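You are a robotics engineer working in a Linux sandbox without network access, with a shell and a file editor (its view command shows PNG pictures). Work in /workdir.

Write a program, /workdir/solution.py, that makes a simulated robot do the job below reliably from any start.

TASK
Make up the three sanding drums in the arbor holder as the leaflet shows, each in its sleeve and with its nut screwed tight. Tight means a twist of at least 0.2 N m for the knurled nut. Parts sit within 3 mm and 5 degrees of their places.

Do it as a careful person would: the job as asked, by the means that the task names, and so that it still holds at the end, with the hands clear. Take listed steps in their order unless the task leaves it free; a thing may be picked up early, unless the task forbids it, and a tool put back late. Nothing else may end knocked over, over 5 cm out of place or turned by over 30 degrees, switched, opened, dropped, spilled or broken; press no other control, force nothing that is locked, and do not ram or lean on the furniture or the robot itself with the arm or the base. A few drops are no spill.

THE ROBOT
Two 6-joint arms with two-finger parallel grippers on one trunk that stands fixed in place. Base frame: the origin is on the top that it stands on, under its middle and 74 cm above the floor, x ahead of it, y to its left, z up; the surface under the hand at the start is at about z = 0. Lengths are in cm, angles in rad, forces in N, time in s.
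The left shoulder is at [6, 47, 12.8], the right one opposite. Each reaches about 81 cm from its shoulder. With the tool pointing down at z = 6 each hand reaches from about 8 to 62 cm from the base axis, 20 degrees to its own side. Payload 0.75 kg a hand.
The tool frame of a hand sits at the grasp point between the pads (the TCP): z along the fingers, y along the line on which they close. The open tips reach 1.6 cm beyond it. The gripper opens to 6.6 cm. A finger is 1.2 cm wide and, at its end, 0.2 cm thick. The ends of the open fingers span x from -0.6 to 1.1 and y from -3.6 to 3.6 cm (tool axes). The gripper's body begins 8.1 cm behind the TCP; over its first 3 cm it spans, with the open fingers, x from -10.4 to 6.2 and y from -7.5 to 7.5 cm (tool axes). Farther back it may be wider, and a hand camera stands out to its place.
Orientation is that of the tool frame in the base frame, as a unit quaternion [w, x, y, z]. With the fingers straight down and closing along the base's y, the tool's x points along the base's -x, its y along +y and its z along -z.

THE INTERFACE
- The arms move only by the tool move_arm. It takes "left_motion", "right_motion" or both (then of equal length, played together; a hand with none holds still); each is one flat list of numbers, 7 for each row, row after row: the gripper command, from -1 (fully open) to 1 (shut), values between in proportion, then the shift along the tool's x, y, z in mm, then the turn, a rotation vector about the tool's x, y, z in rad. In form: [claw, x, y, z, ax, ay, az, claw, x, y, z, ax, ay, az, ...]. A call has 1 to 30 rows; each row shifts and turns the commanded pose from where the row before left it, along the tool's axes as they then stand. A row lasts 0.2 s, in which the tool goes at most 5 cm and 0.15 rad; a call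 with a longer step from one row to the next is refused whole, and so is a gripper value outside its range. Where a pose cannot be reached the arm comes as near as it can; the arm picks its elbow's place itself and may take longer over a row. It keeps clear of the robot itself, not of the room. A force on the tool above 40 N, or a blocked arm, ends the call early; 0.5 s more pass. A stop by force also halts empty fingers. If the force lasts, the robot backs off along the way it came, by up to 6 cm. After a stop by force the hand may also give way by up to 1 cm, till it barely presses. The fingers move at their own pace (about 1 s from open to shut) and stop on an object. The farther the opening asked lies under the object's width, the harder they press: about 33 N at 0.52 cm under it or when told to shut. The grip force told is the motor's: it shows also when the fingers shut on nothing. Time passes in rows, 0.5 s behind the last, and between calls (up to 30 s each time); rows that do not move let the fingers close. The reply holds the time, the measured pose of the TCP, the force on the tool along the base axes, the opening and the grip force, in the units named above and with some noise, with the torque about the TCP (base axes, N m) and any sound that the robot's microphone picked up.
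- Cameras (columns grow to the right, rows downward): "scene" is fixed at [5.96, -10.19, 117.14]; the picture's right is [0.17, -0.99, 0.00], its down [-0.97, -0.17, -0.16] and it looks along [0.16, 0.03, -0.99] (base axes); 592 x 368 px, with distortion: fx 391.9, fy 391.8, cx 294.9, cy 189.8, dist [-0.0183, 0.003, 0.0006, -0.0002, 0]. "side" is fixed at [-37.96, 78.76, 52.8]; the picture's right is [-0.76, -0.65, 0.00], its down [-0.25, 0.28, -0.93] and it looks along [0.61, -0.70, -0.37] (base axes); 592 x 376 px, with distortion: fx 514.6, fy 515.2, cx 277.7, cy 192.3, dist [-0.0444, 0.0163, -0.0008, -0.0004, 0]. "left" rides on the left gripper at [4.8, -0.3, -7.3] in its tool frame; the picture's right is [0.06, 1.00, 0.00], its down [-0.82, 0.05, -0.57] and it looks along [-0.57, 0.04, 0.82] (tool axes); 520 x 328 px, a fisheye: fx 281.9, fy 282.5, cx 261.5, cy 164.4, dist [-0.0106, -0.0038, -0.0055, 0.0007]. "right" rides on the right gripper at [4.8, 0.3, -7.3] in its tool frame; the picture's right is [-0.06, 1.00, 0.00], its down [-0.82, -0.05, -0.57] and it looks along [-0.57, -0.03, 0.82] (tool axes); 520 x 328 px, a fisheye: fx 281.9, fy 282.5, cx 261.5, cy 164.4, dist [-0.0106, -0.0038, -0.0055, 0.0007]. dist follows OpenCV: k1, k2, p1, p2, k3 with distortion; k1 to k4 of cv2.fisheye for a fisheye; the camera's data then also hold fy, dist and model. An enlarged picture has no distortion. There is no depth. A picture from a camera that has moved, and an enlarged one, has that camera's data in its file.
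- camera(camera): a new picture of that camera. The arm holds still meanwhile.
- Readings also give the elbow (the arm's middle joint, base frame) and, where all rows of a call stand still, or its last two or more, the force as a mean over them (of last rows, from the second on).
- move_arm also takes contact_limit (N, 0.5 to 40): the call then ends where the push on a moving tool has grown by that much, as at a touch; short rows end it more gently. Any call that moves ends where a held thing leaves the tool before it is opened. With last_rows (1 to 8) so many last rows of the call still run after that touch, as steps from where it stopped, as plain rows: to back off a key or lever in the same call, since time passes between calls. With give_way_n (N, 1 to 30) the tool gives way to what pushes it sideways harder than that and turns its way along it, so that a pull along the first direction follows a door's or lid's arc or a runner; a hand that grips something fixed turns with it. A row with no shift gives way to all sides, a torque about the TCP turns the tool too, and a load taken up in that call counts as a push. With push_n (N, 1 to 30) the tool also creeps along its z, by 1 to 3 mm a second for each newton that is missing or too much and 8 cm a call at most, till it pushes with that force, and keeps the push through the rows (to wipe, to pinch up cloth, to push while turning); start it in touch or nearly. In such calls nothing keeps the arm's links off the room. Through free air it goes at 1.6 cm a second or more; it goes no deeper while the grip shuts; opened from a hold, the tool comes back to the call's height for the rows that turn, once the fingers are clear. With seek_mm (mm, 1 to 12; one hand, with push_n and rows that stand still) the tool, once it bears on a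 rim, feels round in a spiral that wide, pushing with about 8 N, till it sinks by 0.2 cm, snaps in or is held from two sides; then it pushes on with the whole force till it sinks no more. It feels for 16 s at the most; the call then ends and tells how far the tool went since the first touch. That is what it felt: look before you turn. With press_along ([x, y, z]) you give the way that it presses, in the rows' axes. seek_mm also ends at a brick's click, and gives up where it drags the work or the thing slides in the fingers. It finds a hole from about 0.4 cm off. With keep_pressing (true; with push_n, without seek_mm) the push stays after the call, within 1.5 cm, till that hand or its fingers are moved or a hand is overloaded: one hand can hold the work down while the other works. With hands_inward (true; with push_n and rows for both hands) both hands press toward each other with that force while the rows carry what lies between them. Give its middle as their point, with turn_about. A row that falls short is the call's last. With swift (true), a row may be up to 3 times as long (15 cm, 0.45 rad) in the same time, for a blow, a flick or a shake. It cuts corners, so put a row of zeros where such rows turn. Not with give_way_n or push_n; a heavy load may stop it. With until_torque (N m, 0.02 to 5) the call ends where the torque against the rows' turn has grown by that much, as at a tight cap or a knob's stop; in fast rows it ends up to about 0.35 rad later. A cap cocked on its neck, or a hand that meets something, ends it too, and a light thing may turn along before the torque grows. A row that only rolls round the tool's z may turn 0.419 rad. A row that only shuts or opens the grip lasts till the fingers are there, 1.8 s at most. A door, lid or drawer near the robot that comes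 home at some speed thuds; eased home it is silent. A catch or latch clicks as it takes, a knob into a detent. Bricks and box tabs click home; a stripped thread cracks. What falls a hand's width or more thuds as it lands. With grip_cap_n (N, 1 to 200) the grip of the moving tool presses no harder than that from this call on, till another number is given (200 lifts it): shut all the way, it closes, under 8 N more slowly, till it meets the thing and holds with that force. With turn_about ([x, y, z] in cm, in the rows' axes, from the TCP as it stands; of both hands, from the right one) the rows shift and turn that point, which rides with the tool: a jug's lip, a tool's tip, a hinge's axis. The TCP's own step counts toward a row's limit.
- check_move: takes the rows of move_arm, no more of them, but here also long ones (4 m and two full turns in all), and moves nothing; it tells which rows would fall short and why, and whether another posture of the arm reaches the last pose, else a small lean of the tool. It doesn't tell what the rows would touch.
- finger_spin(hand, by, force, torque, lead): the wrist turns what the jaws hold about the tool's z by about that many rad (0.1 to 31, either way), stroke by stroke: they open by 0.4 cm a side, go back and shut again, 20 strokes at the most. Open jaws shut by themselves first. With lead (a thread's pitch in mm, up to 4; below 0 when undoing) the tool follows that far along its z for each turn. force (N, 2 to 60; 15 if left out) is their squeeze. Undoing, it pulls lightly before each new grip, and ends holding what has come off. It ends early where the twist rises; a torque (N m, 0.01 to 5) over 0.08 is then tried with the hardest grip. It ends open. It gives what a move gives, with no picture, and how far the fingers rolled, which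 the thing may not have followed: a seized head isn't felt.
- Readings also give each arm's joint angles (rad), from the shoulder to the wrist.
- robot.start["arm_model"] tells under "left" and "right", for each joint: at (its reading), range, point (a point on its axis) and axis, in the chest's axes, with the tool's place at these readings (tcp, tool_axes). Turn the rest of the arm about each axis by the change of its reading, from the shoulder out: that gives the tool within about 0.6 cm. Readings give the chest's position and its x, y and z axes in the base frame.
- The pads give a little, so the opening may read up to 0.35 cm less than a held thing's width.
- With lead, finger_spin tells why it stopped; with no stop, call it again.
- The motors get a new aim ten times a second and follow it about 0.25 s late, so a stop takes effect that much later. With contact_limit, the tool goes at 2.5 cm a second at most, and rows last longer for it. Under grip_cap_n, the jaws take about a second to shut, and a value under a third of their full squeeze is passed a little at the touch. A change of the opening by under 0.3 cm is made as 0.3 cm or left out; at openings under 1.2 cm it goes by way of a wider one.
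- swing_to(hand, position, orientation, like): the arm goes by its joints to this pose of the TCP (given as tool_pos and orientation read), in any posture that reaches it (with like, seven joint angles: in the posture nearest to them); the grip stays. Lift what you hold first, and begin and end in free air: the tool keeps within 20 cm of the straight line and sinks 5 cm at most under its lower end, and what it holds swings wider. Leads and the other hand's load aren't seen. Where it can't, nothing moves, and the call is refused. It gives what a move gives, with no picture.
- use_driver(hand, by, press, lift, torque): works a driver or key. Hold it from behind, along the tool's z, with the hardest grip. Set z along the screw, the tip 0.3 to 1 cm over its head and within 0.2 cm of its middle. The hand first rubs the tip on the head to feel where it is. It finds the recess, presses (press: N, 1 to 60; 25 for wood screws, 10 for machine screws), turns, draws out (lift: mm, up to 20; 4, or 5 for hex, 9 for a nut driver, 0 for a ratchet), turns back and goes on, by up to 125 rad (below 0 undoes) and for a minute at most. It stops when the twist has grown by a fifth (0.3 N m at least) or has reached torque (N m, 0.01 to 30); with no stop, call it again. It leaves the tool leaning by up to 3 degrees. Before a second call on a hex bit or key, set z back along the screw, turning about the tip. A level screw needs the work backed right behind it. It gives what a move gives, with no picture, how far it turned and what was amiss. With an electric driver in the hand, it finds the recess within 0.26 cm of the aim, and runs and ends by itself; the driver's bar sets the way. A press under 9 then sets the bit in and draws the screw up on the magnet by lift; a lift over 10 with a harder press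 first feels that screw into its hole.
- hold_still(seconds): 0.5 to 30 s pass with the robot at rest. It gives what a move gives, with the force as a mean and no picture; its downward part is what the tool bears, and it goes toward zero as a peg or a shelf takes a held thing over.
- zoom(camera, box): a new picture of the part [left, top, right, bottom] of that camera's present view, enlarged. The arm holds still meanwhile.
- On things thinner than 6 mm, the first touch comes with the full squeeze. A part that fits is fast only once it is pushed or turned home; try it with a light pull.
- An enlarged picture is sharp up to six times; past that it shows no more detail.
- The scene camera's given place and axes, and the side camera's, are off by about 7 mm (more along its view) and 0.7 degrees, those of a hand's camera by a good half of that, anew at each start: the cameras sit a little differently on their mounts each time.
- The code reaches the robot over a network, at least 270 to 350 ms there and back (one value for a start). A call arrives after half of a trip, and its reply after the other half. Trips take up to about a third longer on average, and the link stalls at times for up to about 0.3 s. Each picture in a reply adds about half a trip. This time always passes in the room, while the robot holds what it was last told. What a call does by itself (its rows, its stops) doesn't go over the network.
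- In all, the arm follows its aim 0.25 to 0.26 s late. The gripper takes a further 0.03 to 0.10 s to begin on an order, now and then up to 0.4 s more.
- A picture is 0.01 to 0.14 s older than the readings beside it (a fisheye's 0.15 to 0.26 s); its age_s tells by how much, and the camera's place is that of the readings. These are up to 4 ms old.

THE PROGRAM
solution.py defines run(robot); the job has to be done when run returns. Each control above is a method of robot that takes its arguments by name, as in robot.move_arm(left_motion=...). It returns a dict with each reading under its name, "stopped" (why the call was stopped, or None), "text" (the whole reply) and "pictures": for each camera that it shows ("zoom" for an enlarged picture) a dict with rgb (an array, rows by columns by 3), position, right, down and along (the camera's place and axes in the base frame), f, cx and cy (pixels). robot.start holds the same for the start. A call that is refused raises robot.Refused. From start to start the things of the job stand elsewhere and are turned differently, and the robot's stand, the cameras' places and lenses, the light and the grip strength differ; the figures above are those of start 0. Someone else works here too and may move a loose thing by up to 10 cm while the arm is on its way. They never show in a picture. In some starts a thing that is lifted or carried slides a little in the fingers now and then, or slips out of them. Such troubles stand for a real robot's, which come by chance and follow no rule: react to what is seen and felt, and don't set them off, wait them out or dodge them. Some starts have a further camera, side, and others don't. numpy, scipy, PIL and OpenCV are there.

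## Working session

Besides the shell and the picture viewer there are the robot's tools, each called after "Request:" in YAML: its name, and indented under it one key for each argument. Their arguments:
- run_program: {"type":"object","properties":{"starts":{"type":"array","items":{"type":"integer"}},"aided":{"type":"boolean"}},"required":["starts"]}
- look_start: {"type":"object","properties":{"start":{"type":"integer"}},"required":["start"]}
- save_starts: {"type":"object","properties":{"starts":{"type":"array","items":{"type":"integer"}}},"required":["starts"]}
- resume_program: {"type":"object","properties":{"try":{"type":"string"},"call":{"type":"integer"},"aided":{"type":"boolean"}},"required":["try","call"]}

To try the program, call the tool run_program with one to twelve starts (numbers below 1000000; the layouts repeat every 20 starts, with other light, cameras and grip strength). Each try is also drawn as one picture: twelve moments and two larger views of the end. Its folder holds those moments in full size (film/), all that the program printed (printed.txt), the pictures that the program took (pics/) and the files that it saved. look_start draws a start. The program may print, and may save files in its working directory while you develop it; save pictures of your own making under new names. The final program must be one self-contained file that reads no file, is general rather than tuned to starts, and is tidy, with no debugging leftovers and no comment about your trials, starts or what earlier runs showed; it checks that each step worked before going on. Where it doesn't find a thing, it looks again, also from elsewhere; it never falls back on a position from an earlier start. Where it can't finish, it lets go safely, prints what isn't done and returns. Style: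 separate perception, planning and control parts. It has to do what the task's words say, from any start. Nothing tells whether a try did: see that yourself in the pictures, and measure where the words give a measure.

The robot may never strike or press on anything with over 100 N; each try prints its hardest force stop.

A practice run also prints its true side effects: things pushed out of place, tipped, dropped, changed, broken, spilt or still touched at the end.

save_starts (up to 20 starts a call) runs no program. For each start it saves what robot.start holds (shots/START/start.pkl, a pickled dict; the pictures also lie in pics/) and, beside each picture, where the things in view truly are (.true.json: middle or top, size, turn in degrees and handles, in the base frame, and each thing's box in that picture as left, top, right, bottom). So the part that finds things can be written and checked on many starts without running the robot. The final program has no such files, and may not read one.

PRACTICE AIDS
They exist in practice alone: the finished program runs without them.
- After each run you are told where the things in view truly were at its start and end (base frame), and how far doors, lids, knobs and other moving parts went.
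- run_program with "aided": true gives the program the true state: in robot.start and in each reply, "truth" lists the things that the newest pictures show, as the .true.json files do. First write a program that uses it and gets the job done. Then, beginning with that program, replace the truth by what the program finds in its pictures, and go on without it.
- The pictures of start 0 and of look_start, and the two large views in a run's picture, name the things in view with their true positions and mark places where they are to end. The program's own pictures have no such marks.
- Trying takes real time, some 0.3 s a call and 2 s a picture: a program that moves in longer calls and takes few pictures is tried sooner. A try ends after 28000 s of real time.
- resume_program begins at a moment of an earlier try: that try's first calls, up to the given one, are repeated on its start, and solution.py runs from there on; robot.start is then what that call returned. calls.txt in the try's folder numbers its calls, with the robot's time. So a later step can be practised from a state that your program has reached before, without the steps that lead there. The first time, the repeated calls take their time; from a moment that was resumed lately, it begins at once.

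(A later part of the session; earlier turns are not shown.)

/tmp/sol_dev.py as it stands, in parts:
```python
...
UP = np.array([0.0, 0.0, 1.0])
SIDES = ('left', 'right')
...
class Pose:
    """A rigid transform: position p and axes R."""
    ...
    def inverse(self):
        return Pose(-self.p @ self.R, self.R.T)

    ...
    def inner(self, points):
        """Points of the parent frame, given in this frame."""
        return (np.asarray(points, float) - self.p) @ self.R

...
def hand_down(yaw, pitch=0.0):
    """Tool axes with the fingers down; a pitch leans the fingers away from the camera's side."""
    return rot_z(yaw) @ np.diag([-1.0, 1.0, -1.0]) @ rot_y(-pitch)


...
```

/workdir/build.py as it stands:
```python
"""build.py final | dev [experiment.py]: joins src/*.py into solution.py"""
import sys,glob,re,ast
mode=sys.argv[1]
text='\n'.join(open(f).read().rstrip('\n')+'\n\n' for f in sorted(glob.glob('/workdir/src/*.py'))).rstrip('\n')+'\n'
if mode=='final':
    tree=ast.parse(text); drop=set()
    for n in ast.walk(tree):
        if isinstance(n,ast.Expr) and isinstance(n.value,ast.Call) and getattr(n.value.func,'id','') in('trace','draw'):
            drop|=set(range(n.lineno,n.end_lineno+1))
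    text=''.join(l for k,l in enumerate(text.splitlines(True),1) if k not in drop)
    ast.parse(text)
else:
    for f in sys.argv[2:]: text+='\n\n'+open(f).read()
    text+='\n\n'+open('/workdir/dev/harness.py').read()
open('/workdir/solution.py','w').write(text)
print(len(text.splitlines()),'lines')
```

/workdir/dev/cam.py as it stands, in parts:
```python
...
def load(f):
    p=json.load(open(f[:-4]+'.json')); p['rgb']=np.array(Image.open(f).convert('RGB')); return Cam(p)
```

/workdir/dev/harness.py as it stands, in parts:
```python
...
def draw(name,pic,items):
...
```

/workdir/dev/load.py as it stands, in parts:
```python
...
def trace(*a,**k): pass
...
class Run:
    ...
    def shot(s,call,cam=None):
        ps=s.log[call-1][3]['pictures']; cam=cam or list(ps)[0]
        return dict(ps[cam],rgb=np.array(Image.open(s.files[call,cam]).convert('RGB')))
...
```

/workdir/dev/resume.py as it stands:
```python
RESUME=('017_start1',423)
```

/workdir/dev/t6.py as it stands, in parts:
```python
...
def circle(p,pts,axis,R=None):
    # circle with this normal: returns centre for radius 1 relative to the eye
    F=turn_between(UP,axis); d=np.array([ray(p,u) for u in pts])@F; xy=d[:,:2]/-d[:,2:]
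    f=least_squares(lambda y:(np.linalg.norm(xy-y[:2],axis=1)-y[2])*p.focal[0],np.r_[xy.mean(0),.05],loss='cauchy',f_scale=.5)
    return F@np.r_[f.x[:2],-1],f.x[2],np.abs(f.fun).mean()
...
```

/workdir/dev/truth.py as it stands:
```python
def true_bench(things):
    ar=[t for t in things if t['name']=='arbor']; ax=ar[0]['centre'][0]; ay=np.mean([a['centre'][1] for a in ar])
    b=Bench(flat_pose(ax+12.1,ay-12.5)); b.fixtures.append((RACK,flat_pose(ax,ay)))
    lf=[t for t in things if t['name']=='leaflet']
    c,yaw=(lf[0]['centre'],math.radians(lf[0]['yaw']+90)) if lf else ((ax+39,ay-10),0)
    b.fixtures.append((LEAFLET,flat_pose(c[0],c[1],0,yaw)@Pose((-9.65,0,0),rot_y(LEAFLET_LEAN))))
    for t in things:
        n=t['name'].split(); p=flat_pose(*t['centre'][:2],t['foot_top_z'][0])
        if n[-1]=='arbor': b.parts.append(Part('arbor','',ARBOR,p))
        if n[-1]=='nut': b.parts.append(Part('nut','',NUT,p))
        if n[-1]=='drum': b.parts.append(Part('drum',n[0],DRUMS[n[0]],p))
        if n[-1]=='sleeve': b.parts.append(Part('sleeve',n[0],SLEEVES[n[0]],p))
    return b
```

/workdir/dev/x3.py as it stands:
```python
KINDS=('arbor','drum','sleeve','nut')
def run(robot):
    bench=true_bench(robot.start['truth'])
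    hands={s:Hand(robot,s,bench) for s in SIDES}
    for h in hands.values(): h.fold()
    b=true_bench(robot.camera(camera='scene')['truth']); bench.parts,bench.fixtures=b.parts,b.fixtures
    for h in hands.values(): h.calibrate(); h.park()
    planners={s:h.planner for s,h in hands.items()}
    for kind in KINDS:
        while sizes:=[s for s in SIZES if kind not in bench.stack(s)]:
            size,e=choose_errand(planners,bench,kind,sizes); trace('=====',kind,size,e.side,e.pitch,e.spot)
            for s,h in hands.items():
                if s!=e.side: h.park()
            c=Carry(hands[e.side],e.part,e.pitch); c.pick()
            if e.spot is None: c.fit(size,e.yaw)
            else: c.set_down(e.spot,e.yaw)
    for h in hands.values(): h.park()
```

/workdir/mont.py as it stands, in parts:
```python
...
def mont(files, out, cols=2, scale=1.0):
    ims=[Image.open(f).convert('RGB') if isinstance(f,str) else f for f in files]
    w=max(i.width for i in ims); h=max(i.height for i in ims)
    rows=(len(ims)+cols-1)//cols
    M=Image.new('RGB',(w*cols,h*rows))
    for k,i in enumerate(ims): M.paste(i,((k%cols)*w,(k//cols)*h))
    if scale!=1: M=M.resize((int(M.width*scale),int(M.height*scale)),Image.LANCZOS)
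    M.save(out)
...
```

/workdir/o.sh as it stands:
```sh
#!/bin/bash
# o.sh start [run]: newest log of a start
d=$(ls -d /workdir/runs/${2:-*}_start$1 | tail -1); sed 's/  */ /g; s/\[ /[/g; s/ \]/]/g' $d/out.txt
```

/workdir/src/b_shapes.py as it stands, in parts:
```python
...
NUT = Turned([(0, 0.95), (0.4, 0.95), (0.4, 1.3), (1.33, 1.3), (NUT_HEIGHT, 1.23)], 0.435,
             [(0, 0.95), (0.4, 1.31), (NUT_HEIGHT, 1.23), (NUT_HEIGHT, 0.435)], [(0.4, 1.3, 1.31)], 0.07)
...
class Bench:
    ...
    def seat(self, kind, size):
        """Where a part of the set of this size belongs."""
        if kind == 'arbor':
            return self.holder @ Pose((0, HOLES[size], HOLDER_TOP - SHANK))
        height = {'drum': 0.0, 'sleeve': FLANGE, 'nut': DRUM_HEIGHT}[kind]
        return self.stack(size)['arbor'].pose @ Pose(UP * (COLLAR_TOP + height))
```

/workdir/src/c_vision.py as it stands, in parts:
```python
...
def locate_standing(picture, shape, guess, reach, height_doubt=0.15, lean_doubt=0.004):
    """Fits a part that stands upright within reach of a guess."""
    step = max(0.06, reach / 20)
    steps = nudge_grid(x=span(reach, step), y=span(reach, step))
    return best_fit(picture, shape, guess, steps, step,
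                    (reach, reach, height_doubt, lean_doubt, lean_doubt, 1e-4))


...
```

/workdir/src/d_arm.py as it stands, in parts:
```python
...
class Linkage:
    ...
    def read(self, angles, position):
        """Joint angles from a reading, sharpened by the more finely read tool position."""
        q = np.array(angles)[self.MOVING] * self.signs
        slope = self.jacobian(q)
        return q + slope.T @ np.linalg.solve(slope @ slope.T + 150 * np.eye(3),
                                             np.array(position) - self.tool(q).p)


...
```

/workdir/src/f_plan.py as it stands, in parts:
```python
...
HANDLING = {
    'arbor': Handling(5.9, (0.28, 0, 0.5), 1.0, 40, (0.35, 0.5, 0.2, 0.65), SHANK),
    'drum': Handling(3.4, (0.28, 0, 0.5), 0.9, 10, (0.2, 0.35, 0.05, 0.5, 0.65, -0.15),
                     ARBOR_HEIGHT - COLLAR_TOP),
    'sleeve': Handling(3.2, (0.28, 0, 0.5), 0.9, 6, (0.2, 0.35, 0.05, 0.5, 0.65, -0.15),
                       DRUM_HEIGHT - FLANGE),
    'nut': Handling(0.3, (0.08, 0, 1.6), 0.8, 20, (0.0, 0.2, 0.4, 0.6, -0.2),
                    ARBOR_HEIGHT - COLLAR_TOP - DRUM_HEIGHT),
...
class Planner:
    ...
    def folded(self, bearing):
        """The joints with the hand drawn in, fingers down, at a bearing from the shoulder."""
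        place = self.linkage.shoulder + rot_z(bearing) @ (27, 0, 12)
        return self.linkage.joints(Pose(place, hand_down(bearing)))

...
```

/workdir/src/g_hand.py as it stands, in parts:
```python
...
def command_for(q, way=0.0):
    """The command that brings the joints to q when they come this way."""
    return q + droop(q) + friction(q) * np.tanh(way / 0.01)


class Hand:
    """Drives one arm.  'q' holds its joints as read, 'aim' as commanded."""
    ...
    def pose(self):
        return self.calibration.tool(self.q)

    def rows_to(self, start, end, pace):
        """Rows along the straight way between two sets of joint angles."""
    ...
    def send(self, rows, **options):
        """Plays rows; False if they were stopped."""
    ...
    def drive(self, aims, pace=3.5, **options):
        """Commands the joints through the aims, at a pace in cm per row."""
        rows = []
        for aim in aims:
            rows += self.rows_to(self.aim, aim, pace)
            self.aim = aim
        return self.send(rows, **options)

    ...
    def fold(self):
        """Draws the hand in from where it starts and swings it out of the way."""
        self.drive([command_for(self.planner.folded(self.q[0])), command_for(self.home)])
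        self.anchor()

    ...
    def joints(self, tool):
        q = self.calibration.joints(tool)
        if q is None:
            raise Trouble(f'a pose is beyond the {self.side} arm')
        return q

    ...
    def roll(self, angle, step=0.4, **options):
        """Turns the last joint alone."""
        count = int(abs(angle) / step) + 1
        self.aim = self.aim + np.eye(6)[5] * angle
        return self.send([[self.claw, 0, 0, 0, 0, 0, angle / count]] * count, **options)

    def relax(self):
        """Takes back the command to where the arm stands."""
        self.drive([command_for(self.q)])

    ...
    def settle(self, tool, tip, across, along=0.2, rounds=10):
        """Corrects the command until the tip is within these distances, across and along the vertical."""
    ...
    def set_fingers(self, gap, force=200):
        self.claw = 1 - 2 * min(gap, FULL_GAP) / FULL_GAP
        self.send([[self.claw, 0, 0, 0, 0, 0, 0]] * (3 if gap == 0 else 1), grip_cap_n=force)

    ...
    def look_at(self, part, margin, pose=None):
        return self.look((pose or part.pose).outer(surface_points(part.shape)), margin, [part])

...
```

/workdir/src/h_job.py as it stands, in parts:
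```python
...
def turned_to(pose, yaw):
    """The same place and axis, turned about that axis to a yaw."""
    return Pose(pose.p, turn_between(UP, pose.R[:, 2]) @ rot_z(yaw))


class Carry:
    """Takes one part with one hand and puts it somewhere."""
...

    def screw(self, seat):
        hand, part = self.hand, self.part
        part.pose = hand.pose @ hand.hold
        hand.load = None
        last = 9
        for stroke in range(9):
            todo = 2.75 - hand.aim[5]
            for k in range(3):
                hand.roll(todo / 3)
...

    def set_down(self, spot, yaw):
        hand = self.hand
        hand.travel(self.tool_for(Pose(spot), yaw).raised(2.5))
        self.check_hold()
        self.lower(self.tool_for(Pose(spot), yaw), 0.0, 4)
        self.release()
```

```bash
cd /workdir && cat dev/x4.py dev/x5.py dev/x6.py dev/t10.py dev/t11.py dev/t12.py; for r in 012_start1 014_start4 016_start4 015_start9; do ls runs/$r | grep -v '^v' | tr '\n' ' '; echo; done
```

```text
def run(robot):
  bench=true_bench(robot.start['truth'])
  hands=[Hand(robot,s,bench) for s in SIDES]
  for h in hands: h.fold()
  for h in hands:
    L=h.linkage; sg=np.sign(L.shoulder[1])
    for r,pitch,z in ((25,0.2,20),(35,0.35,18),(45,0,18),(52,0.2,18),(59,.4,18)):
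        a=-sg*1.2; T=Pose(np.array([6+r*math.cos(a),sg*47+r*math.sin(a),z]),hand_down(a,pitch))
        q0=L.joints(T)-h.DROOP
        if r==25: h.drive([h.planner.folded(a)])
        h.drive([q0])
        d=np.array([.02,.025,-.035,.04,.04,.05]); e=np.array([.02,.025,.035,.04,-.04,.05])
        for step,pace in ((d,.5),(-d,.5),(e,.5),(-e,.5),(d,1.2),(-d,1.2)): h.drive([q0+step],pace)
    h.drive([h.planner.folded(a),h.home])
def run(robot):
    bench=true_bench(robot.start['truth'])
    hands={s:Hand(robot,s,bench) for s in SIDES}
    for h in hands.values(): h.fold()
    b=true_bench(robot.camera(camera='scene')['truth']); bench.parts,bench.fixtures=b.parts,b.fixtures
    for h in hands.values():
        h.calibrate()
        for part in bench.parts:
            if part.kind=='arbor' or (part.pose.p[1]>0)!=(h.side=='left'): continue
            mid=part.pose.p+UP*part.shape.height/2
            for pitch,dist in ((0.0,17),(0.45,16),(0.8,17)):
                for off in (0,.5,-.5,1,-1):
                    T=h.planner.viewpoint(mid,h.planner.bearing(mid)+off,pitch,dist)
                    if h.planner.joints(T) is not None and h.planner.room(T,FULL_GAP)>.7:
                        h.travel(T); draw(str(part),h.look_at(part,.6),[(part.shape,part.pose)]); break
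        h.park()
def run(robot):
    bench=true_bench(robot.start['truth'])
    hands={s:Hand(robot,s,bench) for s in SIDES}
    for h in hands.values(): h.fold()
    b=true_bench(robot.camera(camera='scene')['truth']); bench.parts,bench.fixtures=b.parts,b.fixtures
    for h in hands.values():
        h.calibrate()
        for part in bench.parts:
            if part.kind not in('drum','sleeve') or (part.pose.p[1]>0)!=(h.side=='left'): continue
            pk=h.planner.pickups(part,.2)
            if not pk: continue
            c=Carry(h,part,.2); g=lambda: grasp_pose(part.kind,part.pose.p,pk[0][1],.2)
            h.travel(g().raised(5)); h.set_fingers(opening_for(part))
            try: c.sight(1.0)
            except Trouble: continue
            h.settle(g().raised(4),c.handling.pad,.15,.5)
            h.glide(g().raised(.3)); h.settle(g(),c.handling.pad,.08,.12)
            part.pose=turned_to(part.pose,h.pose.yaw)
            for f in (0,3,6,10,20) if part.kind=='drum' else (0,2,3,5,8):
                if f: h.set_fingers(0,f); h.send([[1,0,0,0,0,0,0]]*4)
                trace(part,f,'gap',h.gap,'grip',_Dev.log[-1][3].get(h.side+'_grip_force'),'F',h.force)
                draw(str(part),h.look_at(part,.8),[(part.shape,part.pose)])
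            h.set_fingers(opening_for(part)); h.rise(6)
        h.park()
from t2 import *
R=[Run('014_start9'),Run('014_start4')]; ims=[]
def obs(name,sh):
    out=[]
    for r in R:
        for p in r.pics(name):
            f=locate_standing(p,sh,p.items[0],.4,.05,.002); out.append(([p],f.pose,[.1,.1,.04,.003,.003,.001]))
    return out
for size,r0 in DRUM_RADII.items():
    mk=lambda x: Turned([(0,x[0]),(x[1],x[0]),(x[1],x[2]),(x[3],x[2]),(x[6],x[4])],x[5],[(x[1],x[0]),(x[1],x[2]),(x[3],x[2]),(x[6],x[4]),(x[6],x[5])],[(x[1],x[3],x[2])],.06)
    x0=[r0+.25,.3,r0,4.9,r0-.17,.45,5.3]; o=obs(size+' drum',mk(x0)); x,P=dims(mk,x0,o); print(size,x.round(3).tolist(),np.array([p.p[2] for p in P]))
    ims+=[overlay(o[k][0][0],[(mk(x),P[k])]) for k in (0,2)]
    mk=lambda x: Turned([(0,x[0]),(x[2],x[0])],x[1],[(0,x[0]),(x[2],x[0]),(x[2],x[1])],[(0,x[2],x[0])],.1)
    x0=[r0+.25,r0+.04,5]; o=obs(size+' sleeve',mk(x0)); x,P=dims(mk,x0,o); print('  sleeve',x.round(3).tolist(),np.array([p.p[2] for p in P]))
mk=lambda x: Turned([(0,x[5]),(x[3],x[5]),(x[3],x[4]),(x[2]-.07,x[4]),(x[2],x[0])],x[1],[(x[2],x[0]),(x[2],x[1]),(x[3],x[4]),(0,x[5])],[(x[3],x[2]-.1,x[4])],.04)
x0=[1.24,.43,1.4,.35,1.28,.95]; o=obs('nut',mk(x0)); x,P=dims(mk,x0,o); print('nut',x.round(3).tolist(),np.array([p.p[2] for p in P]))
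ims+=[overlay(o[k][0][0],[(mk(x),P[k])]) for k in (0,1,2)]
mont(ims,'/tmp/a.png',3,1)
from load import *
# holder dimensions from calibration views, each with a free pose
P=[]
for n in ('014_start9','014_start4','013_start1'): P+=Run(n).pics('holder')[:20]
M=[]
for p in P:
    pose=p.items[0]; o=visible_outline(p,HOLDER,pose); e,n,f=match_edges(p,pose,o,2.5); M.append((p,pose,o[f],e[f],n[f]))
def pts(o,x):
    Q=o.points.copy(); h=o.cue==HOLE_EDGE; top=Q[:,2]>3.09; bot=Q[:,2]<.01
    Q[h,2]+=x[0]; Q[~h&top,2]+=x[1]; Q[h,:2]+=unit(o.outward[h,:2])*x[2]
    for m,k in ((top,3),(bot,7),(~top&~bot,7)):
        m=m&~h
        Q[m&(o.points[:,0]<-5.09),0]+=x[k]; Q[m&(o.points[:,0]>3.89),0]+=x[k+1]; Q[m&(o.points[:,1]<-13.99),1]+=x[k+2]; Q[m&(o.points[:,1]>13.99),1]+=x[k+3]
    return Q
A=np.zeros((11,11)); g=np.zeros(11)
for p,pose,o,e,n in M:
    f=lambda y: np.sum((p.project(pose.nudged(y[11:]).outer(pts(o,y[:11])))-e)*n,1)
    r=f(np.zeros(17)); J=np.stack([f(k*1e-4)-r for k in np.eye(17)],1)*1e4; w=1/(1+(r/.5)**2)/.5**2*np.where(o.cue==HOLE_EDGE,1,.3)
    H=J.T@(J*w[:,None]); b=J.T@(r*w); H[11:,11:]+=np.diag(1/np.array([.1,.1,.1,.002,.002,.002])**2)
    K=H[:11,11:]@np.linalg.inv(H[11:,11:]); A+=H[:11,:11]-K@H[11:,:11]; g+=b[:11]-K@b[11:]
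A+=np.eye(11)*100; print('holez topz apothem top(x0 x1 y0 y1) bottom(...)'); print(np.linalg.solve(A,-g).round(3).tolist(),np.sqrt(np.diag(np.linalg.inv(A))).round(3).tolist())
from load import *
r=Run('016_start4'); ims=[]
for kind,S in (('drum',DRUMS),('sleeve',SLEEVES)):
  for size in SIZES:
    ps=r.pics(size+' '+kind); x=np.ones(2); pose=None
    for p in ps:
        sh=Squashed(S[size],1); P0=p.items[0]; pose=pose or P0
        for reach in (.2,.12,.08,.05,.03,.03):
            sh.scale=np.r_[x,1]; o=visible_outline(p,sh,pose); e,n,f=match_edges(p,pose,o,max(2,reach*p.scale_at(pose.p))); Q=o.points[f]/sh.scale
            res=lambda y: np.r_[np.sum((p.project(pose.nudged(y[2:]).outer(Q*np.r_[y[:2],1]))-e[f])*n[f],1),P0.step_to(pose.nudged(y[2:]))/[1,1,.003,.01,.01,1e-4]]
            y=least_squares(res,np.r_[x,np.zeros(6)],loss='cauchy',f_scale=max(.5,reach*10)).x; x=y[:2]; pose=pose.nudged(y[2:])
        sh.scale=np.r_[x,1]; print(size,kind,p.gap,x.round(3).tolist(),P0.step_to(pose)[:5]*[10,10,10,57,57],round(f.mean(),2))
        if size=='medium' and p in (ps[0],ps[2],ps[4]): ims.append(overlay(p,[(sh,pose)]))
mont(ims,'/tmp/a.png',3,1)
calls.txt film film.png log.pkl moves.pkl out.txt pics printed.txt solution.py 
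calls.txt film film.png log.pkl out.txt pics printed.txt solution.py 
calls.txt film film.png log.pkl out.txt pics printed.txt solution.py 
calls.txt film film.png log.pkl out.txt pics printed.txt solution.py 
```

```bash
cd /workdir && cat > dev/x7.py <<'E'
def run(robot):
    bench=true_bench(robot.start['truth'])
    hands=[Hand(robot,s,bench) for s in SIDES]
    for h in hands: h.fold()
    h=hands[1]; L=h.linkage; out=[]
    for r in (33,47,56):
        a=0.85; T=Pose(np.array([6+r*math.cos(a),-47+r*math.sin(a),13]),hand_down(a,0))
        q0=L.joints(T)
        if r==33: h.drive([h.planner.folded(a)])
        h.drive([command_for(q0)])
        for n in (1,5):
            for k in [1]*6+[-1]*12+[1]*10+[-1]*4:
                d=k*np.array([.003,.004,-.004,.003,.003,.003])
                rows=h.rows_to(h.aim,h.aim+d,5); h.aim=h.aim+d
                row=np.array(rows[0]); row[1:]/=n
                h.send([row.tolist()]*n); q1=h.q.copy()
                h.send([[h.claw,0,0,0,0,0,0]])
                out.append((r,n,h.aim-command_for(q0),q1-q0,h.q-q0))
    _pickle.dump(out,open('stairs.pkl','wb'))
    h.drive([h.planner.folded(a),h.home])
E
python3 build.py dev dev/truth.py dev/x7.py
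```

```text
1542 lines
```

Request:
run_program:
  starts: [1]
  aided: true

```text
start 1: the program ran to its end; ended at 502 s after 393 calls; force stops 0; side effects: none; picture: runs/019_start1/film.png
truly, at the start (base frame, cm): arbor middle [25.5, 17.0, 5.0], turned -90.0 degrees; small rubber drum middle [54.9, 28.6, 2.7], turned -80.0 degrees; small sanding sleeve middle [11.8, -21.3, 2.5], turned 37.0 degrees; arbor middle [25.5, 11.5, 5.0], turned -73.0 degrees; medium rubber drum middle [40.4, 26.4, 2.7], turned 144.0 degrees; medium sanding sleeve middle [51.0, -4.6, 2.5], turned -12.0 degrees; arbor middle [25.5, 6.0, 5.0], turned -56.0 degrees; large rubber drum middle [11.5, 10.8, 2.7], turned 90.0 degrees; large sanding sleeve middle [24.3, -7.1, 2.5], turned -40.0 degrees; knurled nut middle [34.1, 25.0, 0.7], turned 107.0 degrees; knurled nut middle [32.0, -18.9, 0.7], turned -166.0 degrees; knurled nut middle [25.9, -24.4, 0.7], turned 162.0 degrees; leaflet middle [65.9, -0.8, 13.3], turned -91.0 degrees
truly, at the end (base frame, cm): arbor middle [25.5, 17.0, 5.0], turned -90.0 degrees; small rubber drum middle [54.9, 28.6, 2.7], turned -80.0 degrees; small sanding sleeve middle [11.8, -21.3, 2.5], turned 37.0 degrees; arbor middle [25.5, 11.5, 5.0], turned -73.0 degrees; medium rubber drum middle [40.4, 26.4, 2.7], turned 144.0 degrees; medium sanding sleeve middle [51.0, -4.6, 2.5], turned -12.0 degrees; arbor middle [25.5, 6.0, 5.0], turned -56.0 degrees; large rubber drum middle [11.5, 10.8, 2.7], turned 90.0 degrees; large sanding sleeve middle [24.3, -7.1, 2.5], turned -40.0 degrees; knurled nut middle [34.1, 25.0, 0.7], turned 107.0 degrees; knurled nut middle [32.0, -18.9, 0.7], turned -166.0 degrees; knurled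 nut middle [25.9, -24.4, 0.7], turned 162.0 degrees; locker door middle [32.0, -91.2, 3.7], turned -93.0 degrees; locker door middle [13.0, -91.2, 3.7], turned -88.0 degrees
```

```bash
cd /workdir && cat > dev/plot.py <<'E'
import numpy as np,cv2
from PIL import Image
def plot(series,size=(330,240),title='',xlim=None,ylim=None):
    """series: list of (x,y,colour,join)"""
    im=np.full((size[1],size[0],3),255,np.uint8)
    X=np.concatenate([np.ravel(s[0]) for s in series]); Y=np.concatenate([np.ravel(s[1]) for s in series])
    x0,x1=xlim or (X.min(),X.max()); y0,y1=ylim or (Y.min(),Y.max())
    f=lambda x,y:(int(10+(x-x0)/(x1-x0+1e-12)*(size[0]-20)),int(size[1]-18-(y-y0)/(y1-y0+1e-12)*(size[1]-36)))
    cv2.line(im,f(x0,0),f(x1,0),(200,200,200)); cv2.line(im,f(0,y0),f(0,y1),(200,200,200))
    for x,y,c,j in series:
        P=[f(a,b) for a,b in zip(x,y)]
        for p in P: cv2.circle(im,p,2,c,-1)
        if j:
            for a,b in zip(P,P[1:]): cv2.line(im,a,b,c,1,cv2.LINE_AA)
    cv2.putText(im,title,(4,12),0,.4,(0,0,0)); cv2.putText(im,'x %.3g..%.3g y %.3g..%.3g'%(x0,x1,y0,y1),(4,size[1]-4),0,.4,(0,0,0))
    return Image.fromarray(im)
E
cat > dev/t14.py <<'E'
from load import *; from plot import plot
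o=pickle.load(open('/workdir/runs/019_start1/stairs.pkl','rb')); ims=[]
for r in (33,47,56):
    for j in range(5):
        S=[]
        for n,c in ((1,(255,0,0)),(5,(0,0,255))):
            d=[e for e in o if e[0]==r and e[1]==n]
            S.append(([e[2][j]*1e3 for e in d],[e[3][j]*1e3 for e in d],c,1))
            S.append(([e[2][j]*1e3 for e in d],[e[4][j]*1e3 for e in d],(0,170,0),0))
        ims.append(plot(S,title=f'r{r} q{j+1}',xlim=(-26,26),ylim=(-26,26)))
mont(ims,'/tmp/a.png',5,1)
E
cd dev && python3 t14.py
```

```text
(no output)
```

View /tmp/a.png

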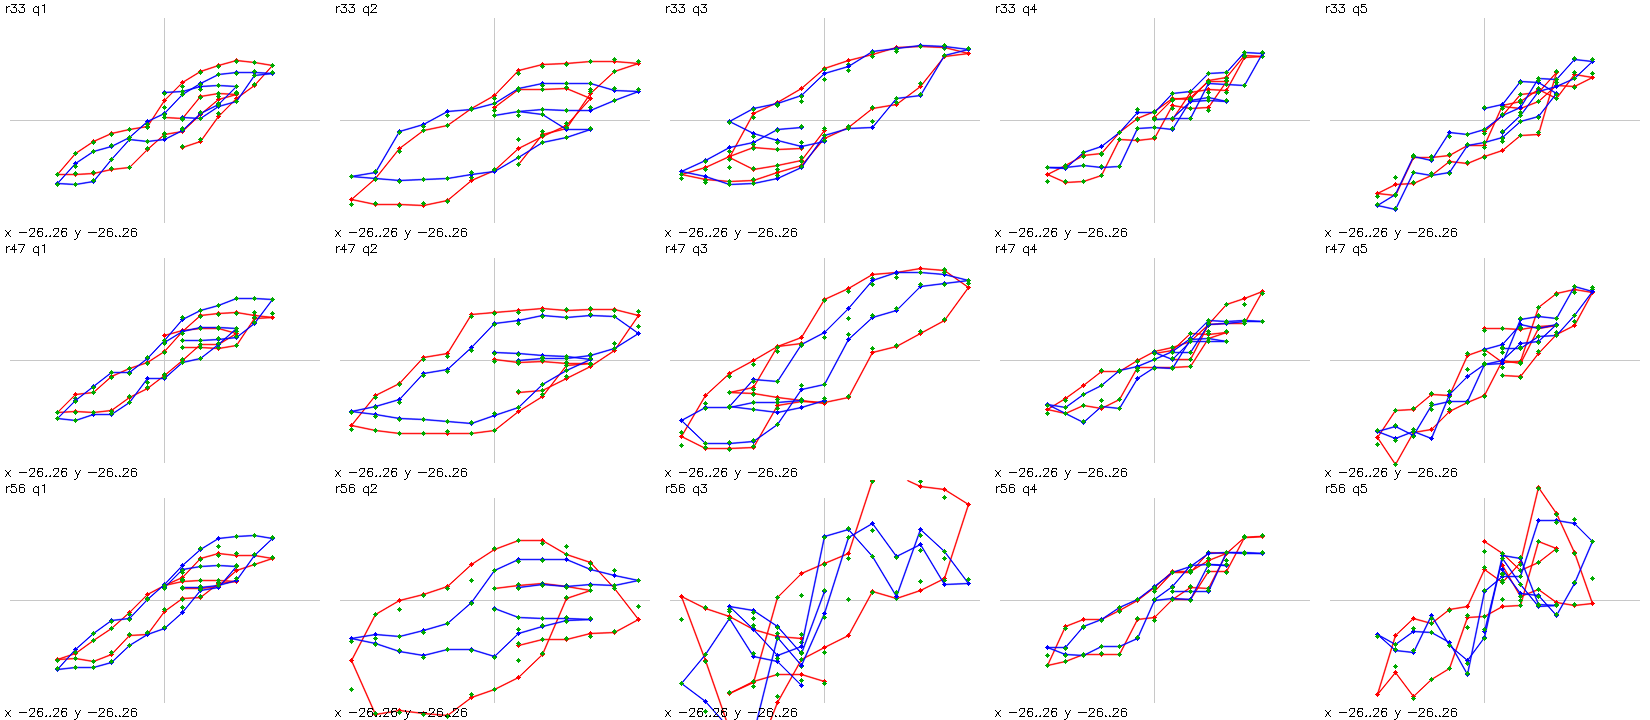

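```bash
cd /workdir && python3 - <<'E'
s=open('src/h_job.py').read()
a=s.index('    def screw(self, seat):'); b=s.index('    def set_down(')
s=s[:a]+'''    def regrip(self, seat):
        hand, part = self.hand, self.part
        hand.relax()
        hand.set_fingers(4.4)
        hand.roll(-2.7 - hand.aim[5])
        picture = hand.look_at(part, 1.0)
        fit = locate_standing(picture, NUT, turned_to(part.pose, 0), 0.2, 0.3, 0.02)
        part.pose = fit.pose
        trace('   nut', seat.inner(fit.pose.p) * 10, fit.pose.tilt, fit.support, 'tool', seat.inner(hand.pose.p) * 10, 'T', hand.twist)
        draw('spun', picture, [(NUT, fit.pose)])
        pad = np.array([0.25, 0, 1.6])
        axes = hand_down(hand.pose.yaw)
        hand.settle(Pose(fit.pose.p + UP * 0.35 - axes @ pad, axes), pad, 0.17, 0.17)
        hand.set_fingers(0, 200)
        trace('   gripped', hand.pose.inner(fit.pose.p), hand.gap, hand.force)
        return seat.inner(fit.pose.p)[2]

    def screw(self, seat):
        hand, part = self.hand, self.part
        part.pose = hand.pose @ hand.hold
        hand.load = None
        height = seat.inner(part.pose.p)[2]
        hand.set_fingers(0, 200)
        for stroke in range(12):
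            todo = min(2.7 - hand.aim[5], max(0.0, height) / 0.125 * 6.28)
            for k in range(3):
                hand.roll(todo / 3)
                trace('   roll', hand.q[5], 'lag', hand.aim[5] - hand.q[5], 'T', hand.twist, 'F', hand.force, 'gap', hand.gap, hand.pose.inner(part.pose.p))
            height = self.regrip(seat)
            if height < 0.03:
                break
        for k in range(80):
            hand.roll(0.15 if hand.twist < 0.15 else 0.03)
            trace('   tighten', hand.q[5], 'lag', hand.aim[5] - hand.q[5], 'T', hand.twist, 'F', hand.force, 'gap', hand.gap, hand.pose.inner(part.pose.p))
            if hand.twist > 0.6 or hand.q[5] > 2.5 or abs(hand.pose.inner(part.pose.p)[0] - 0.25) > 0.4:
                break
        self.regrip(seat)
        hand.load, hand.hold = part, hand.pose.inverse() @ part.pose

'''+s[b:]
open('src/h_job.py','w').write(s)
s=open('src/f_plan.py').read()
s=s.replace("(0.08, 0, 1.6)","(0.25, 0, 1.6)")
open('src/f_plan.py','w').write(s)
E
python3 build.py dev dev/truth.py dev/x3.py dev/resume.py
```

```text
1548 lines
```

Request:
resume_program:
  try: "017_start1"
  call: 423
  aided: true

```text
start 1: the program ran to its end; ended at 636 s after 0 calls; force stops 0; side effects: drum nut2 is still touched; picture: runs/020_start1/film.png
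truly, at the start (base frame, cm): arbor middle [25.5, 17.0, 5.0], turned -90.0 degrees; small rubber drum middle [54.9, 28.6, 2.7], turned -80.0 degrees; small sanding sleeve middle [11.8, -21.3, 2.5], turned 37.0 degrees; arbor middle [25.5, 11.5, 5.0], turned -73.0 degrees; medium rubber drum middle [40.4, 26.4, 2.7], turned 144.0 degrees; medium sanding sleeve middle [51.0, -4.6, 2.5], turned -12.0 degrees; arbor middle [25.5, 6.0, 5.0], turned -56.0 degrees; large rubber drum middle [11.5, 10.8, 2.7], turned 90.0 degrees; large sanding sleeve middle [24.3, -7.1, 2.5], turned -40.0 degrees; knurled nut middle [34.1, 25.0, 0.7], turned 107.0 degrees; knurled nut middle [32.0, -18.9, 0.7], turned -166.0 degrees; knurled nut middle [25.9, -24.4, 0.7], turned 162.0 degrees; leaflet middle [65.9, -0.8, 13.3], turned -91.0 degrees
truly, at the end (base frame, cm): arbor middle [37.6, 8.5, 5.4], turned -90.0 degrees; small rubber drum middle [37.6, 8.5, 6.2], turned -134.0 degrees; small sanding sleeve middle [37.7, 8.4, 6.2], turned 23.0 degrees; arbor middle [37.6, -0.9, 5.4], turned -32.0 degrees; medium rubber drum middle [37.6, -1.0, 6.2], turned 113.0 degrees; medium sanding sleeve middle [37.6, -1.0, 6.2], turned -3.0 degrees; arbor middle [37.6, -10.5, 5.4], turned -89.0 degrees; large rubber drum middle [37.5, -10.5, 6.2], turned 58.0 degrees; large sanding sleeve middle [37.5, -10.5, 6.2], turned -54.0 degrees; knurled nut middle [34.1, 25.0, 0.7], turned 107.0 degrees; knurled nut middle [32.0, -18.9, 0.7], turned -166.0 degrees; knurled nut middle [37.7, -0.9, 10.3], turned 166.0 degrees; leaflet middle [65.9, -0.8, 13.3], turned -91.0 degrees
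^^^^^^^^^^^^^^^^^^^
  File "solution.py", line 1117, in drive
    return self.send(rows, **options)
           ~~~~~~~~~^^^^^^^^^^^^^^^^^
  File "solution.py", line 1105, in send
    self.note(self.robot.move_arm(**motion, **options))
              ~~~~~~~~~~~~~~~~~~~^^^^^^^^^^^^^^^^^^^^^
  File "solution.py", line 1530, in call
    try: r=s._answer(name,kw)
           ~~~~~~~~~^^^^^^^^^
  File "solution.py", line 1523, in _answer
    assert s._old[k][0]==name,('replay differs at',k,name,s._old[k][0])
           ^^^^^^^^^^^^^^^^^^
AssertionError: ('replay differs at', 404, 'move_arm', 'zoom')
```

```bash
cd /workdir && cat > dev/resume.py <<'E'
RESUME=('017_start1',423)
import dataclasses
_new=HANDLING['nut']; HANDLING['nut']=dataclasses.replace(_new,pad=(0.08,0,1.6)); _screw=Carry.screw
def _s(self,seat): HANDLING['nut']=_new; return _screw(self,seat)
Carry.screw=_s
E
python3 build.py dev dev/truth.py dev/x3.py dev/resume.py
```

```text
1552 lines
```

Request:
resume_program:
  try: "017_start1"
  call: 423
  aided: true

```text
start 1: the program ran to its end; ended at 889 s after 162 calls; force stops 0; side effects: none; picture: runs/021_start1/film.png
truly, at the start (base frame, cm): arbor middle [25.5, 17.0, 5.0], turned -90.0 degrees; small rubber drum middle [54.9, 28.6, 2.7], turned -80.0 degrees; small sanding sleeve middle [11.8, -21.3, 2.5], turned 37.0 degrees; arbor middle [25.5, 11.5, 5.0], turned -73.0 degrees; medium rubber drum middle [40.4, 26.4, 2.7], turned 144.0 degrees; medium sanding sleeve middle [51.0, -4.6, 2.5], turned -12.0 degrees; arbor middle [25.5, 6.0, 5.0], turned -56.0 degrees; large rubber drum middle [11.5, 10.8, 2.7], turned 90.0 degrees; large sanding sleeve middle [24.3, -7.1, 2.5], turned -40.0 degrees; knurled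 nut middle [34.1, 25.0, 0.7], turned 107.0 degrees; knurled nut middle [32.0, -18.9, 0.7], turned -166.0 degrees; knurled nut middle [25.9, -24.4, 0.7], turned 162.0 degrees; leaflet middle [65.9, -0.8, 13.3], turned -91.0 degrees
truly, at the end (base frame, cm): arbor middle [37.6, 8.5, 5.4], turned -90.0 degrees; small rubber drum middle [37.6, 8.5, 6.2], turned -134.0 degrees; small sanding sleeve middle [37.7, 8.4, 6.2], turned 23.0 degrees; medium rubber drum middle [37.6, -1.0, 6.2], turned 101.0 degrees; medium sanding sleeve middle [37.6, -1.1, 6.2], turned -15.0 degrees; arbor middle [37.6, -10.5, 5.4], turned -89.0 degrees; large rubber drum middle [37.5, -10.5, 6.2], turned 58.0 degrees; large sanding sleeve middle [37.5, -10.5, 6.2], turned -54.0 degrees; knurled nut middle [34.1, 25.0, 0.7], turned 107.0 degrees; knurled nut middle [32.0, -18.9, 0.7], turned -166.0 degrees; knurled nut middle [37.6, -1.0, 9.5], turned 155.0 degrees; leaflet middle [65.9, -0.8, 13.3], turned -91.0 degrees
Traceback (most recent call last):
  File "solution.py", line 1549, in run
    try: _run(logged)
         ~~~~^^^^^^^^
  File "solution.py", line 1478, in run
    c=Carry(hands[e.side],e.part,e.pitch); c.pick()
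                                           ~~~~~~^^
  File "solution.py", line 1305, in pick
    self.sight(0.6)
    ~~~~~~~~~~^^^^^
  File "solution.py", line 1287, in sight
    raise Trouble(f'the {part} is not where it was')
<run_path>.Trouble: the nut is not where it was
```

```bash
cd /workdir && ./o.sh 1 | sed -n '/^\[422/,$p' | grep -v -e lower -e sight | cut -c1-150 | head -170
```

```text
[422 636s] left 0.767
[425 669s] roll 0.918 lag 0.009 T 0.080 F [2.7 4.3 5.5] gap 2.430 [-0.15 0.16 1.77]
[426 670s] roll 1.808 lag 0.006 T 0.090 F [0.6 1.2 3.7] gap 2.430 [-0.01 0.2 1.74]
[427 672s] roll 2.686 lag 0.014 T 0.060 F [0.4 0.9 3.2] gap 2.430 [0.13 0.13 1.71]
[431 678s] nut [-0.29 0.43 7.16] 0.012 0.638 tool [-1.46 1.22 24.73] T -0.070
[438 686s] settle 7 [0.11 -1.23 0.8]
[439 688s] gripped [0.12 -0.05 2.14] 2.430 [4. 5. 0.2]
[440 690s] roll -0.913 lag 0.016 T 0.080 F [1.5 1.9 -0.4] gap 2.430 [-0.02 -0.19 2.3]
[441 692s] roll 0.894 lag 0.007 T 0.090 F [3.6 6.1 -0.1] gap 2.430 [-0.13 0.02 2.55]
[442 694s] roll 2.690 lag 0.010 T 0.080 F [0.8 2.2 -0.5] gap 2.430 [0.07 0.14 2.55]
[446 700s] nut [-0.33 0.5 6.85] 0.011 0.633 tool [-2.32 -0.36 30.57] T -0.040
[448 703s] settle 2 [-1.15 0.31 -1.1]
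[449 705s] gripped [0.38 0.05 1.58] 2.460 [3. 4.2 -0.3]
[450 707s] roll -0.909 lag 0.017 T 0.050 F [4.7 6.9 0.5] gap 2.460 [0.24 -0.31 1.61]
[451 708s] roll 0.899 lag 0.005 T 0.040 F [-0.2 -2.8 -4.5] gap 2.430 [0.07 0.25 1.63]
[452 710s] roll 2.693 lag 0.007 T 0.080 F [0.5 -1.8 0.] gap 2.430 [0.38 0.17 1.71]
[456 717s] nut [-0.53 0.28 5.21] 0.012 0.611 tool [-2.06 -2.28 26.71] T -0.050
[458 719s] settle 2 [0.73 -0.08 -0.02]
[459 721s] gripped [0.24 0.01 1.92] 2.460 [1. 0.9 0.4]
[460 723s] roll -0.901 lag 0.016 T 0.080 F [3.9 5.1 0.3] gap 2.460 [0.15 -0.14 1.9]
[461 725s] roll 0.897 lag 0.010 T 0.070 F [1.4 1.8 -0.4] gap 2.430 [-0.14 0.06 1.93]
[462 727s] roll 2.684 lag 0.016 T 0.070 F [4.2 4.2 -0.4] gap 2.430 [0.04 0.18 1.88]
[466 733s] nut [-0.25 0.69 4.07] 0.012 0.629 tool [-2.76 0.31 29.99] T -0.060
[468 736s] settle 2 [-0.55 0.59 0.56]
[469 738s] gripped [0.27 0.08 1.89] 2.500 [1.3 2.2 4.9]
[470 739s] roll -0.902 lag 0.011 T 0.070 F [4.1 4.9 2.3] gap 2.500 [0.18 -0.12 1.87]
[471 741s] roll 0.895 lag 0.010 T 0.090 F [5. 5.1 5.2] gap 2.500 [0.09 0.08 1.85]
[472 743s] roll 2.686 lag 0.014 T 0.050 F [0.4 -0.3 4.] gap 2.500 [0.26 0.09 1.79]
[476 749s] nut [-0.31 0.5 3.15] 0.010 0.668 tool [-1.98 -2.17 21.34] T -0.030
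[476 749s] settle 0 [0.47 -1.36 -1.31]
[477 752s] gripped [0.41 0. 1.87] 2.500 [-3.2 -2.6 -0.6]
[478 754s] roll -0.915 lag 0.015 T 0.060 F [-1.6 -0.7 -0.7] gap 2.500 [0.14 -0.27 1.91]
[479 755s] roll 0.887 lag 0.013 T 0.060 F [2.5 4. -0.5] gap 2.500 [0.03 0.2 1.93]
[480 757s] roll 2.695 lag 0.005 T 0.100 F [-2.8 -4.5 0.2] gap 2.500 [0.28 0.17 1.94]
[484 764s] nut [-0.51 0.59 1.94] 0.010 0.618 tool [-1.8 -1.12 27.02] T -0.050
[486 766s] settle 2 [0.91 -0.9 1.01]
[487 768s] gripped [0.16 -0.06 1.91] 2.460 [0.3 0.6 4.2]
[488 770s] roll -0.901 lag 0.014 T 0.080 F [0. 0. 0.4] gap 2.460 [0.1 -0.16 1.86]
[489 772s] roll 0.892 lag 0.014 T 0.060 F [6.2 6.4 4.3] gap 2.460 [-0.05 0. 1.86]
[490 774s] roll 2.684 lag 0.016 T 0.060 F [2.7 2.4 0.9] gap 2.430 [0.07 0.07 1.81]
[494 780s] nut [-0.79 -0.12 0.82] 0.019 0.629 tool [-1.3 0.17 25.39] T -0.070
[502 789s] settle 8 [0.74 0.71 0.51]
[503 790s] gripped [0.31 0.02 2.01] 2.460 [-1.6 -1.7 0.2]
[504 792s] roll -1.332 lag 0.014 T 0.050 F [3.7 4.2 0.1] gap 2.460 [0.24 -0.06 1.98]
[505 794s] roll 0.042 lag 0.009 T 0.070 F [5.2 8. 3.8] gap 2.430 [-0.04 -0.03 2.05]
[506 796s] roll 1.405 lag 0.015 T 0.200 F [-4.6 -4.7 -2.2] gap 2.240 [-0.68 0.07 2.04]
[510 801s] nut [-0.49 0.11 0.19] 0.022 0.648 tool [-8.3 1.73 21.04] T -0.040
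[513 805s] settle 3 [1.21 -0.09 0.5]
[514 807s] gripped [0.21 -0.09 1.97] 2.430 [-2.3 -1. 0.]
[515 808s] tighten -2.560 lag 0.015 T 0.290 F [-3.7 -2.6 -0.6] gap 2.430 [0.24 0.06 1.99]
[516 809s] tighten -2.529 lag 0.014 T 0.320 F [-2.1 -1.5 2.2] gap 2.430 [0.25 0.05 2.]
[517 810s] tighten -2.496 lag 0.011 T 0.370 F [1.3 4.1 6.5] gap 2.460 [0.22 0.05 1.99]
[518 811s] tighten -2.473 lag 0.018 T 0.420 F [-1. 0.9 2.9] gap 2.460 [0.21 0.06 1.99]
[519 812s] tighten -2.438 lag 0.013 T 0.360 F [-2. -0.8 2.3] gap 2.460 [0.21 0.06 1.99]
[520 814s] tighten -2.410 lag 0.015 T 0.320 F [-0.7 1.2 3.4] gap 2.460 [0.21 0.05 2.]
[521 814s] tighten -2.379 lag 0.014 T 0.310 F [2.4 4. 6.2] gap 2.500 [0.19 0.05 1.98]
[522 816s] tighten -2.351 lag 0.016 T 0.330 F [0.3 1.1 -0.2] gap 2.500 [0.23 0.05 1.98]
[523 817s] tighten -2.314 lag 0.009 T 0.300 F [1. 5. 3.1] gap 2.500 [0.23 0.04 1.97]
[524 818s] tighten -2.290 lag 0.015 T 0.290 F [1.3 3.2 2.2] gap 2.500 [0.24 0.04 1.97]
[525 819s] tighten -2.253 lag 0.008 T 0.220 F [1.2 4.8 3.2] gap 2.500 [0.25 0.04 1.97]
[526 820s] tighten -2.224 lag 0.009 T 0.280 F [1.1 2.3 2.8] gap 2.500 [0.27 0.04 1.97]
[527 821s] tighten -2.196 lag 0.011 T 0.190 F [-3.7 -4.1 0.4] gap 2.500 [0.29 0.05 1.94]
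[528 822s] tighten -2.166 lag 0.011 T 0.210 F [-4.2 -3.8 -0.4] gap 2.500 [0.29 0.04 1.94]
[529 823s] tighten -2.135 lag 0.010 T 0.180 F [-4. -3.2 -0.3] gap 2.460 [0.32 0.05 1.94]
[530 824s] tighten -2.105 lag 0.010 T 0.140 F [-3.6 -2.8 0.8] gap 2.460 [0.34 0.05 1.94]
[531 825s] tighten -1.963 lag 0.018 T 0.420 F [0.3 3.1 2.] gap 2.460 [0.32 0.03 1.93]
[532 826s] tighten -1.932 lag 0.017 T 0.400 F [1.1 3.8 0.5] gap 2.460 [0.33 0.03 1.93]
[533 827s] tighten -1.899 lag 0.014 T 0.380 F [0.3 2.7 0.9] gap 2.460 [0.34 0.02 1.93]
[534 828s] tighten -1.869 lag 0.014 T 0.300 F [1.7 4.7 2.8] gap 2.460 [0.35 0.03 1.93]
[535 829s] tighten -1.838 lag 0.013 T 0.330 F [1.9 4.9 2.5] gap 2.500 [0.35 0.02 1.92]
[536 830s] tighten -1.806 lag 0.011 T 0.290 F [1.4 5. 3.3] gap 2.500 [0.35 0.02 1.92]
[537 831s] tighten -1.775 lag 0.010 T 0.310 F [1.1 2.8 1.3] gap 2.500 [0.36 0.01 1.91]
[538 832s] tighten -1.744 lag 0.009 T 0.220 F [1.3 4.6 2.8] gap 2.500 [0.36 0.02 1.91]
[539 833s] tighten -1.721 lag 0.016 T 0.260 F [1.2 4.5 3.2] gap 2.500 [0.35 0.01 1.91]
[540 834s] tighten -1.684 lag 0.009 T 0.220 F [1.6 3.6 2.9] gap 2.500 [0.35 0.01 1.91]
[541 835s] tighten -1.653 lag 0.008 T 0.240 F [1.9 4.6 2.6] gap 2.500 [0.33 0.01 1.9]
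[542 836s] tighten -1.625 lag 0.010 T 0.170 F [0.8 4.7 2.1] gap 2.500 [0.32 0.05 1.91]
[543 838s] tighten -1.592 lag 0.007 T 0.180 F [3.6 6.8 3.6] gap 2.460 [0.31 0.04 1.9]
[544 839s] tighten -1.562 lag 0.007 T 0.150 F [5.1 8.1 4.9] gap 2.460 [0.3 0.04 1.89]
[545 840s] tighten -1.534 lag 0.009 T 0.110 F [-1.9 -0.8 -0.4] gap 2.460 [0.31 0.01 1.88]
[546 841s] tighten -1.393 lag 0.018 T 0.460 F [-0.2 0.5 0.2] gap 2.460 [0.41 0.01 1.89]
[547 842s] tighten -1.367 lag 0.022 T 0.440 F [0.1 3.2 -0.4] gap 2.460 [0.41 0.01 1.89]
[548 843s] tighten -1.333 lag 0.018 T 0.430 F [2.8 6.8 -0.4] gap 2.460 [0.41 0.02 1.9]
[549 844s] tighten -1.299 lag 0.014 T 0.410 F [4. 6.6 1.6] gap 2.500 [0.4 0.02 1.89]
[550 845s] tighten -1.267 lag 0.012 T 0.330 F [4. 7. 1.8] gap 2.500 [0.39 0.01 1.89]
[551 846s] tighten -1.237 lag 0.012 T 0.340 F [3.2 6.4 -1.2] gap 2.500 [0.37 -0.01 1.89]
[552 847s] tighten -1.206 lag 0.011 T 0.320 F [2.8 4.6 0.] gap 2.500 [0.34 -0.01 1.89]
[553 848s] tighten -1.171 lag 0.006 T 0.250 F [2.5 4.7 0.1] gap 2.500 [0.31 -0.02 1.88]
[554 849s] tighten -1.147 lag 0.012 T 0.230 F [-2. -2.2 -0.1] gap 2.500 [0.27 -0.02 1.87]
[555 850s] tighten -1.119 lag 0.014 T 0.260 F [-1.6 -1.4 0.4] gap 2.500 [0.24 -0.03 1.86]
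[556 851s] tighten -1.087 lag 0.012 T 0.230 F [1.4 4.7 -0.5] gap 2.500 [0.21 -0.02 1.88]
[557 852s] tighten -1.052 lag 0.007 T 0.180 F [5. 8.4 6.2] gap 2.460 [0.19 0.01 1.88]
[558 854s] tighten -1.019 lag 0.004 T 0.160 F [1.6 2.3 -0.3] gap 2.460 [0.15 -0. 1.86]
[559 855s] tighten -0.991 lag 0.006 T 0.100 F [2.2 2.4 0.] gap 2.460 [0.1 -0.03 1.88]
[560 856s] tighten -0.850 lag 0.015 T 0.390 F [2.2 2. 0.2] gap 2.430 [0. 0. 1.88]
[561 857s] tighten -0.824 lag 0.019 T 0.390 F [-1.8 -2.4 0.3] gap 2.430 [-0.02 -0.01 1.88]
[562 858s] tighten -0.784 lag 0.009 T 0.290 F [2.8 3.2 1.8] gap 2.460 [-0.07 -0.02 1.87]
[563 859s] tighten -0.757 lag 0.012 T 0.360 F [5.8 7.3 6.] gap 2.460 [-0.1 -0.02 1.86]
[564 860s] tighten -0.730 lag 0.015 T 0.300 F [0.3 0.7 0.3] gap 2.460 [-0.13 -0.03 1.85]
[565 861s] tighten -0.700 lag 0.015 T 0.320 F [2. 1. 0.] gap 2.460 [-0.13 -0.03 1.84]
[566 862s] tighten -0.670 lag 0.015 T 0.270 F [1. 0.1 -0.1] gap 2.500 [-0.17 -0.02 1.84]
[570 866s] nut [-0.4 0.5 0.13] 0.011 0.594 tool [-0.66 -2.45 17.96] T -0.020
[575 872s] settle 5 [-1.06 0.17 -1.21]
[576 874s] gripped [0.26 0.01 2.] 2.500 [-4.7 -7.4 -0.5]
[580 879s] seated medium nut [-0.65 -0.06 -0.33 -0.84 -0.35 0.] 134 228
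[580 879s] ===== nut large right 0.000 None
[584 888s] settle 1 [-0.38 0.89 0.65]
[585 888s] Traceback (most recent call last):
 File "solution.py", line 1549, in run
 try: _run(logged)
 ~~~~^^^^^^^^
 File "solution.py", line 1478, in run
 c=Carry(hands[e.side],e.part,e.pitch); c.pick()
 ~~~~~~^^
 File "solution.py", line 1305, in pick
 ~~~~~~~~~~^^^^^
 raise Trouble(f'the {part} is not where it was')
<run_path>.Trouble: the nut is not where it was

[585 888s] END real 366.687 cpu 33.642
```

```bash
cd /workdir && cat > dev/t15.py <<'E'
from load import *
r=Run('021_start1'); ims=[Image.fromarray(r.shot(585)['rgb']),Image.fromarray(r.shot(583)['rgb']),Image.fromarray(r.shot(570)['rgb'])]
r=Run('014_start4'); ims+=[Image.fromarray(r.shot(v['call'])['rgb']) for v in r.views if v['name']=='nut'][:3]
print([i.size for i in ims]); mont(ims,'/tmp/a.png',3,1)
E
cd dev; python3 t15.py; cd ..; ./o.sh 1 | grep sight | tail -3
```

```text
[(520, 520), (520, 520), (520, 520), (520, 520), (520, 520), (520, 520)]
[585 888s] sight nut <[31.94 -18.96 0.03] tilt 0.1 yaw 0> moved [-0.02 -0.04 -0.07] 113 228
 self.sight(0.6)
 File "solution.py", line 1287, in sight
```

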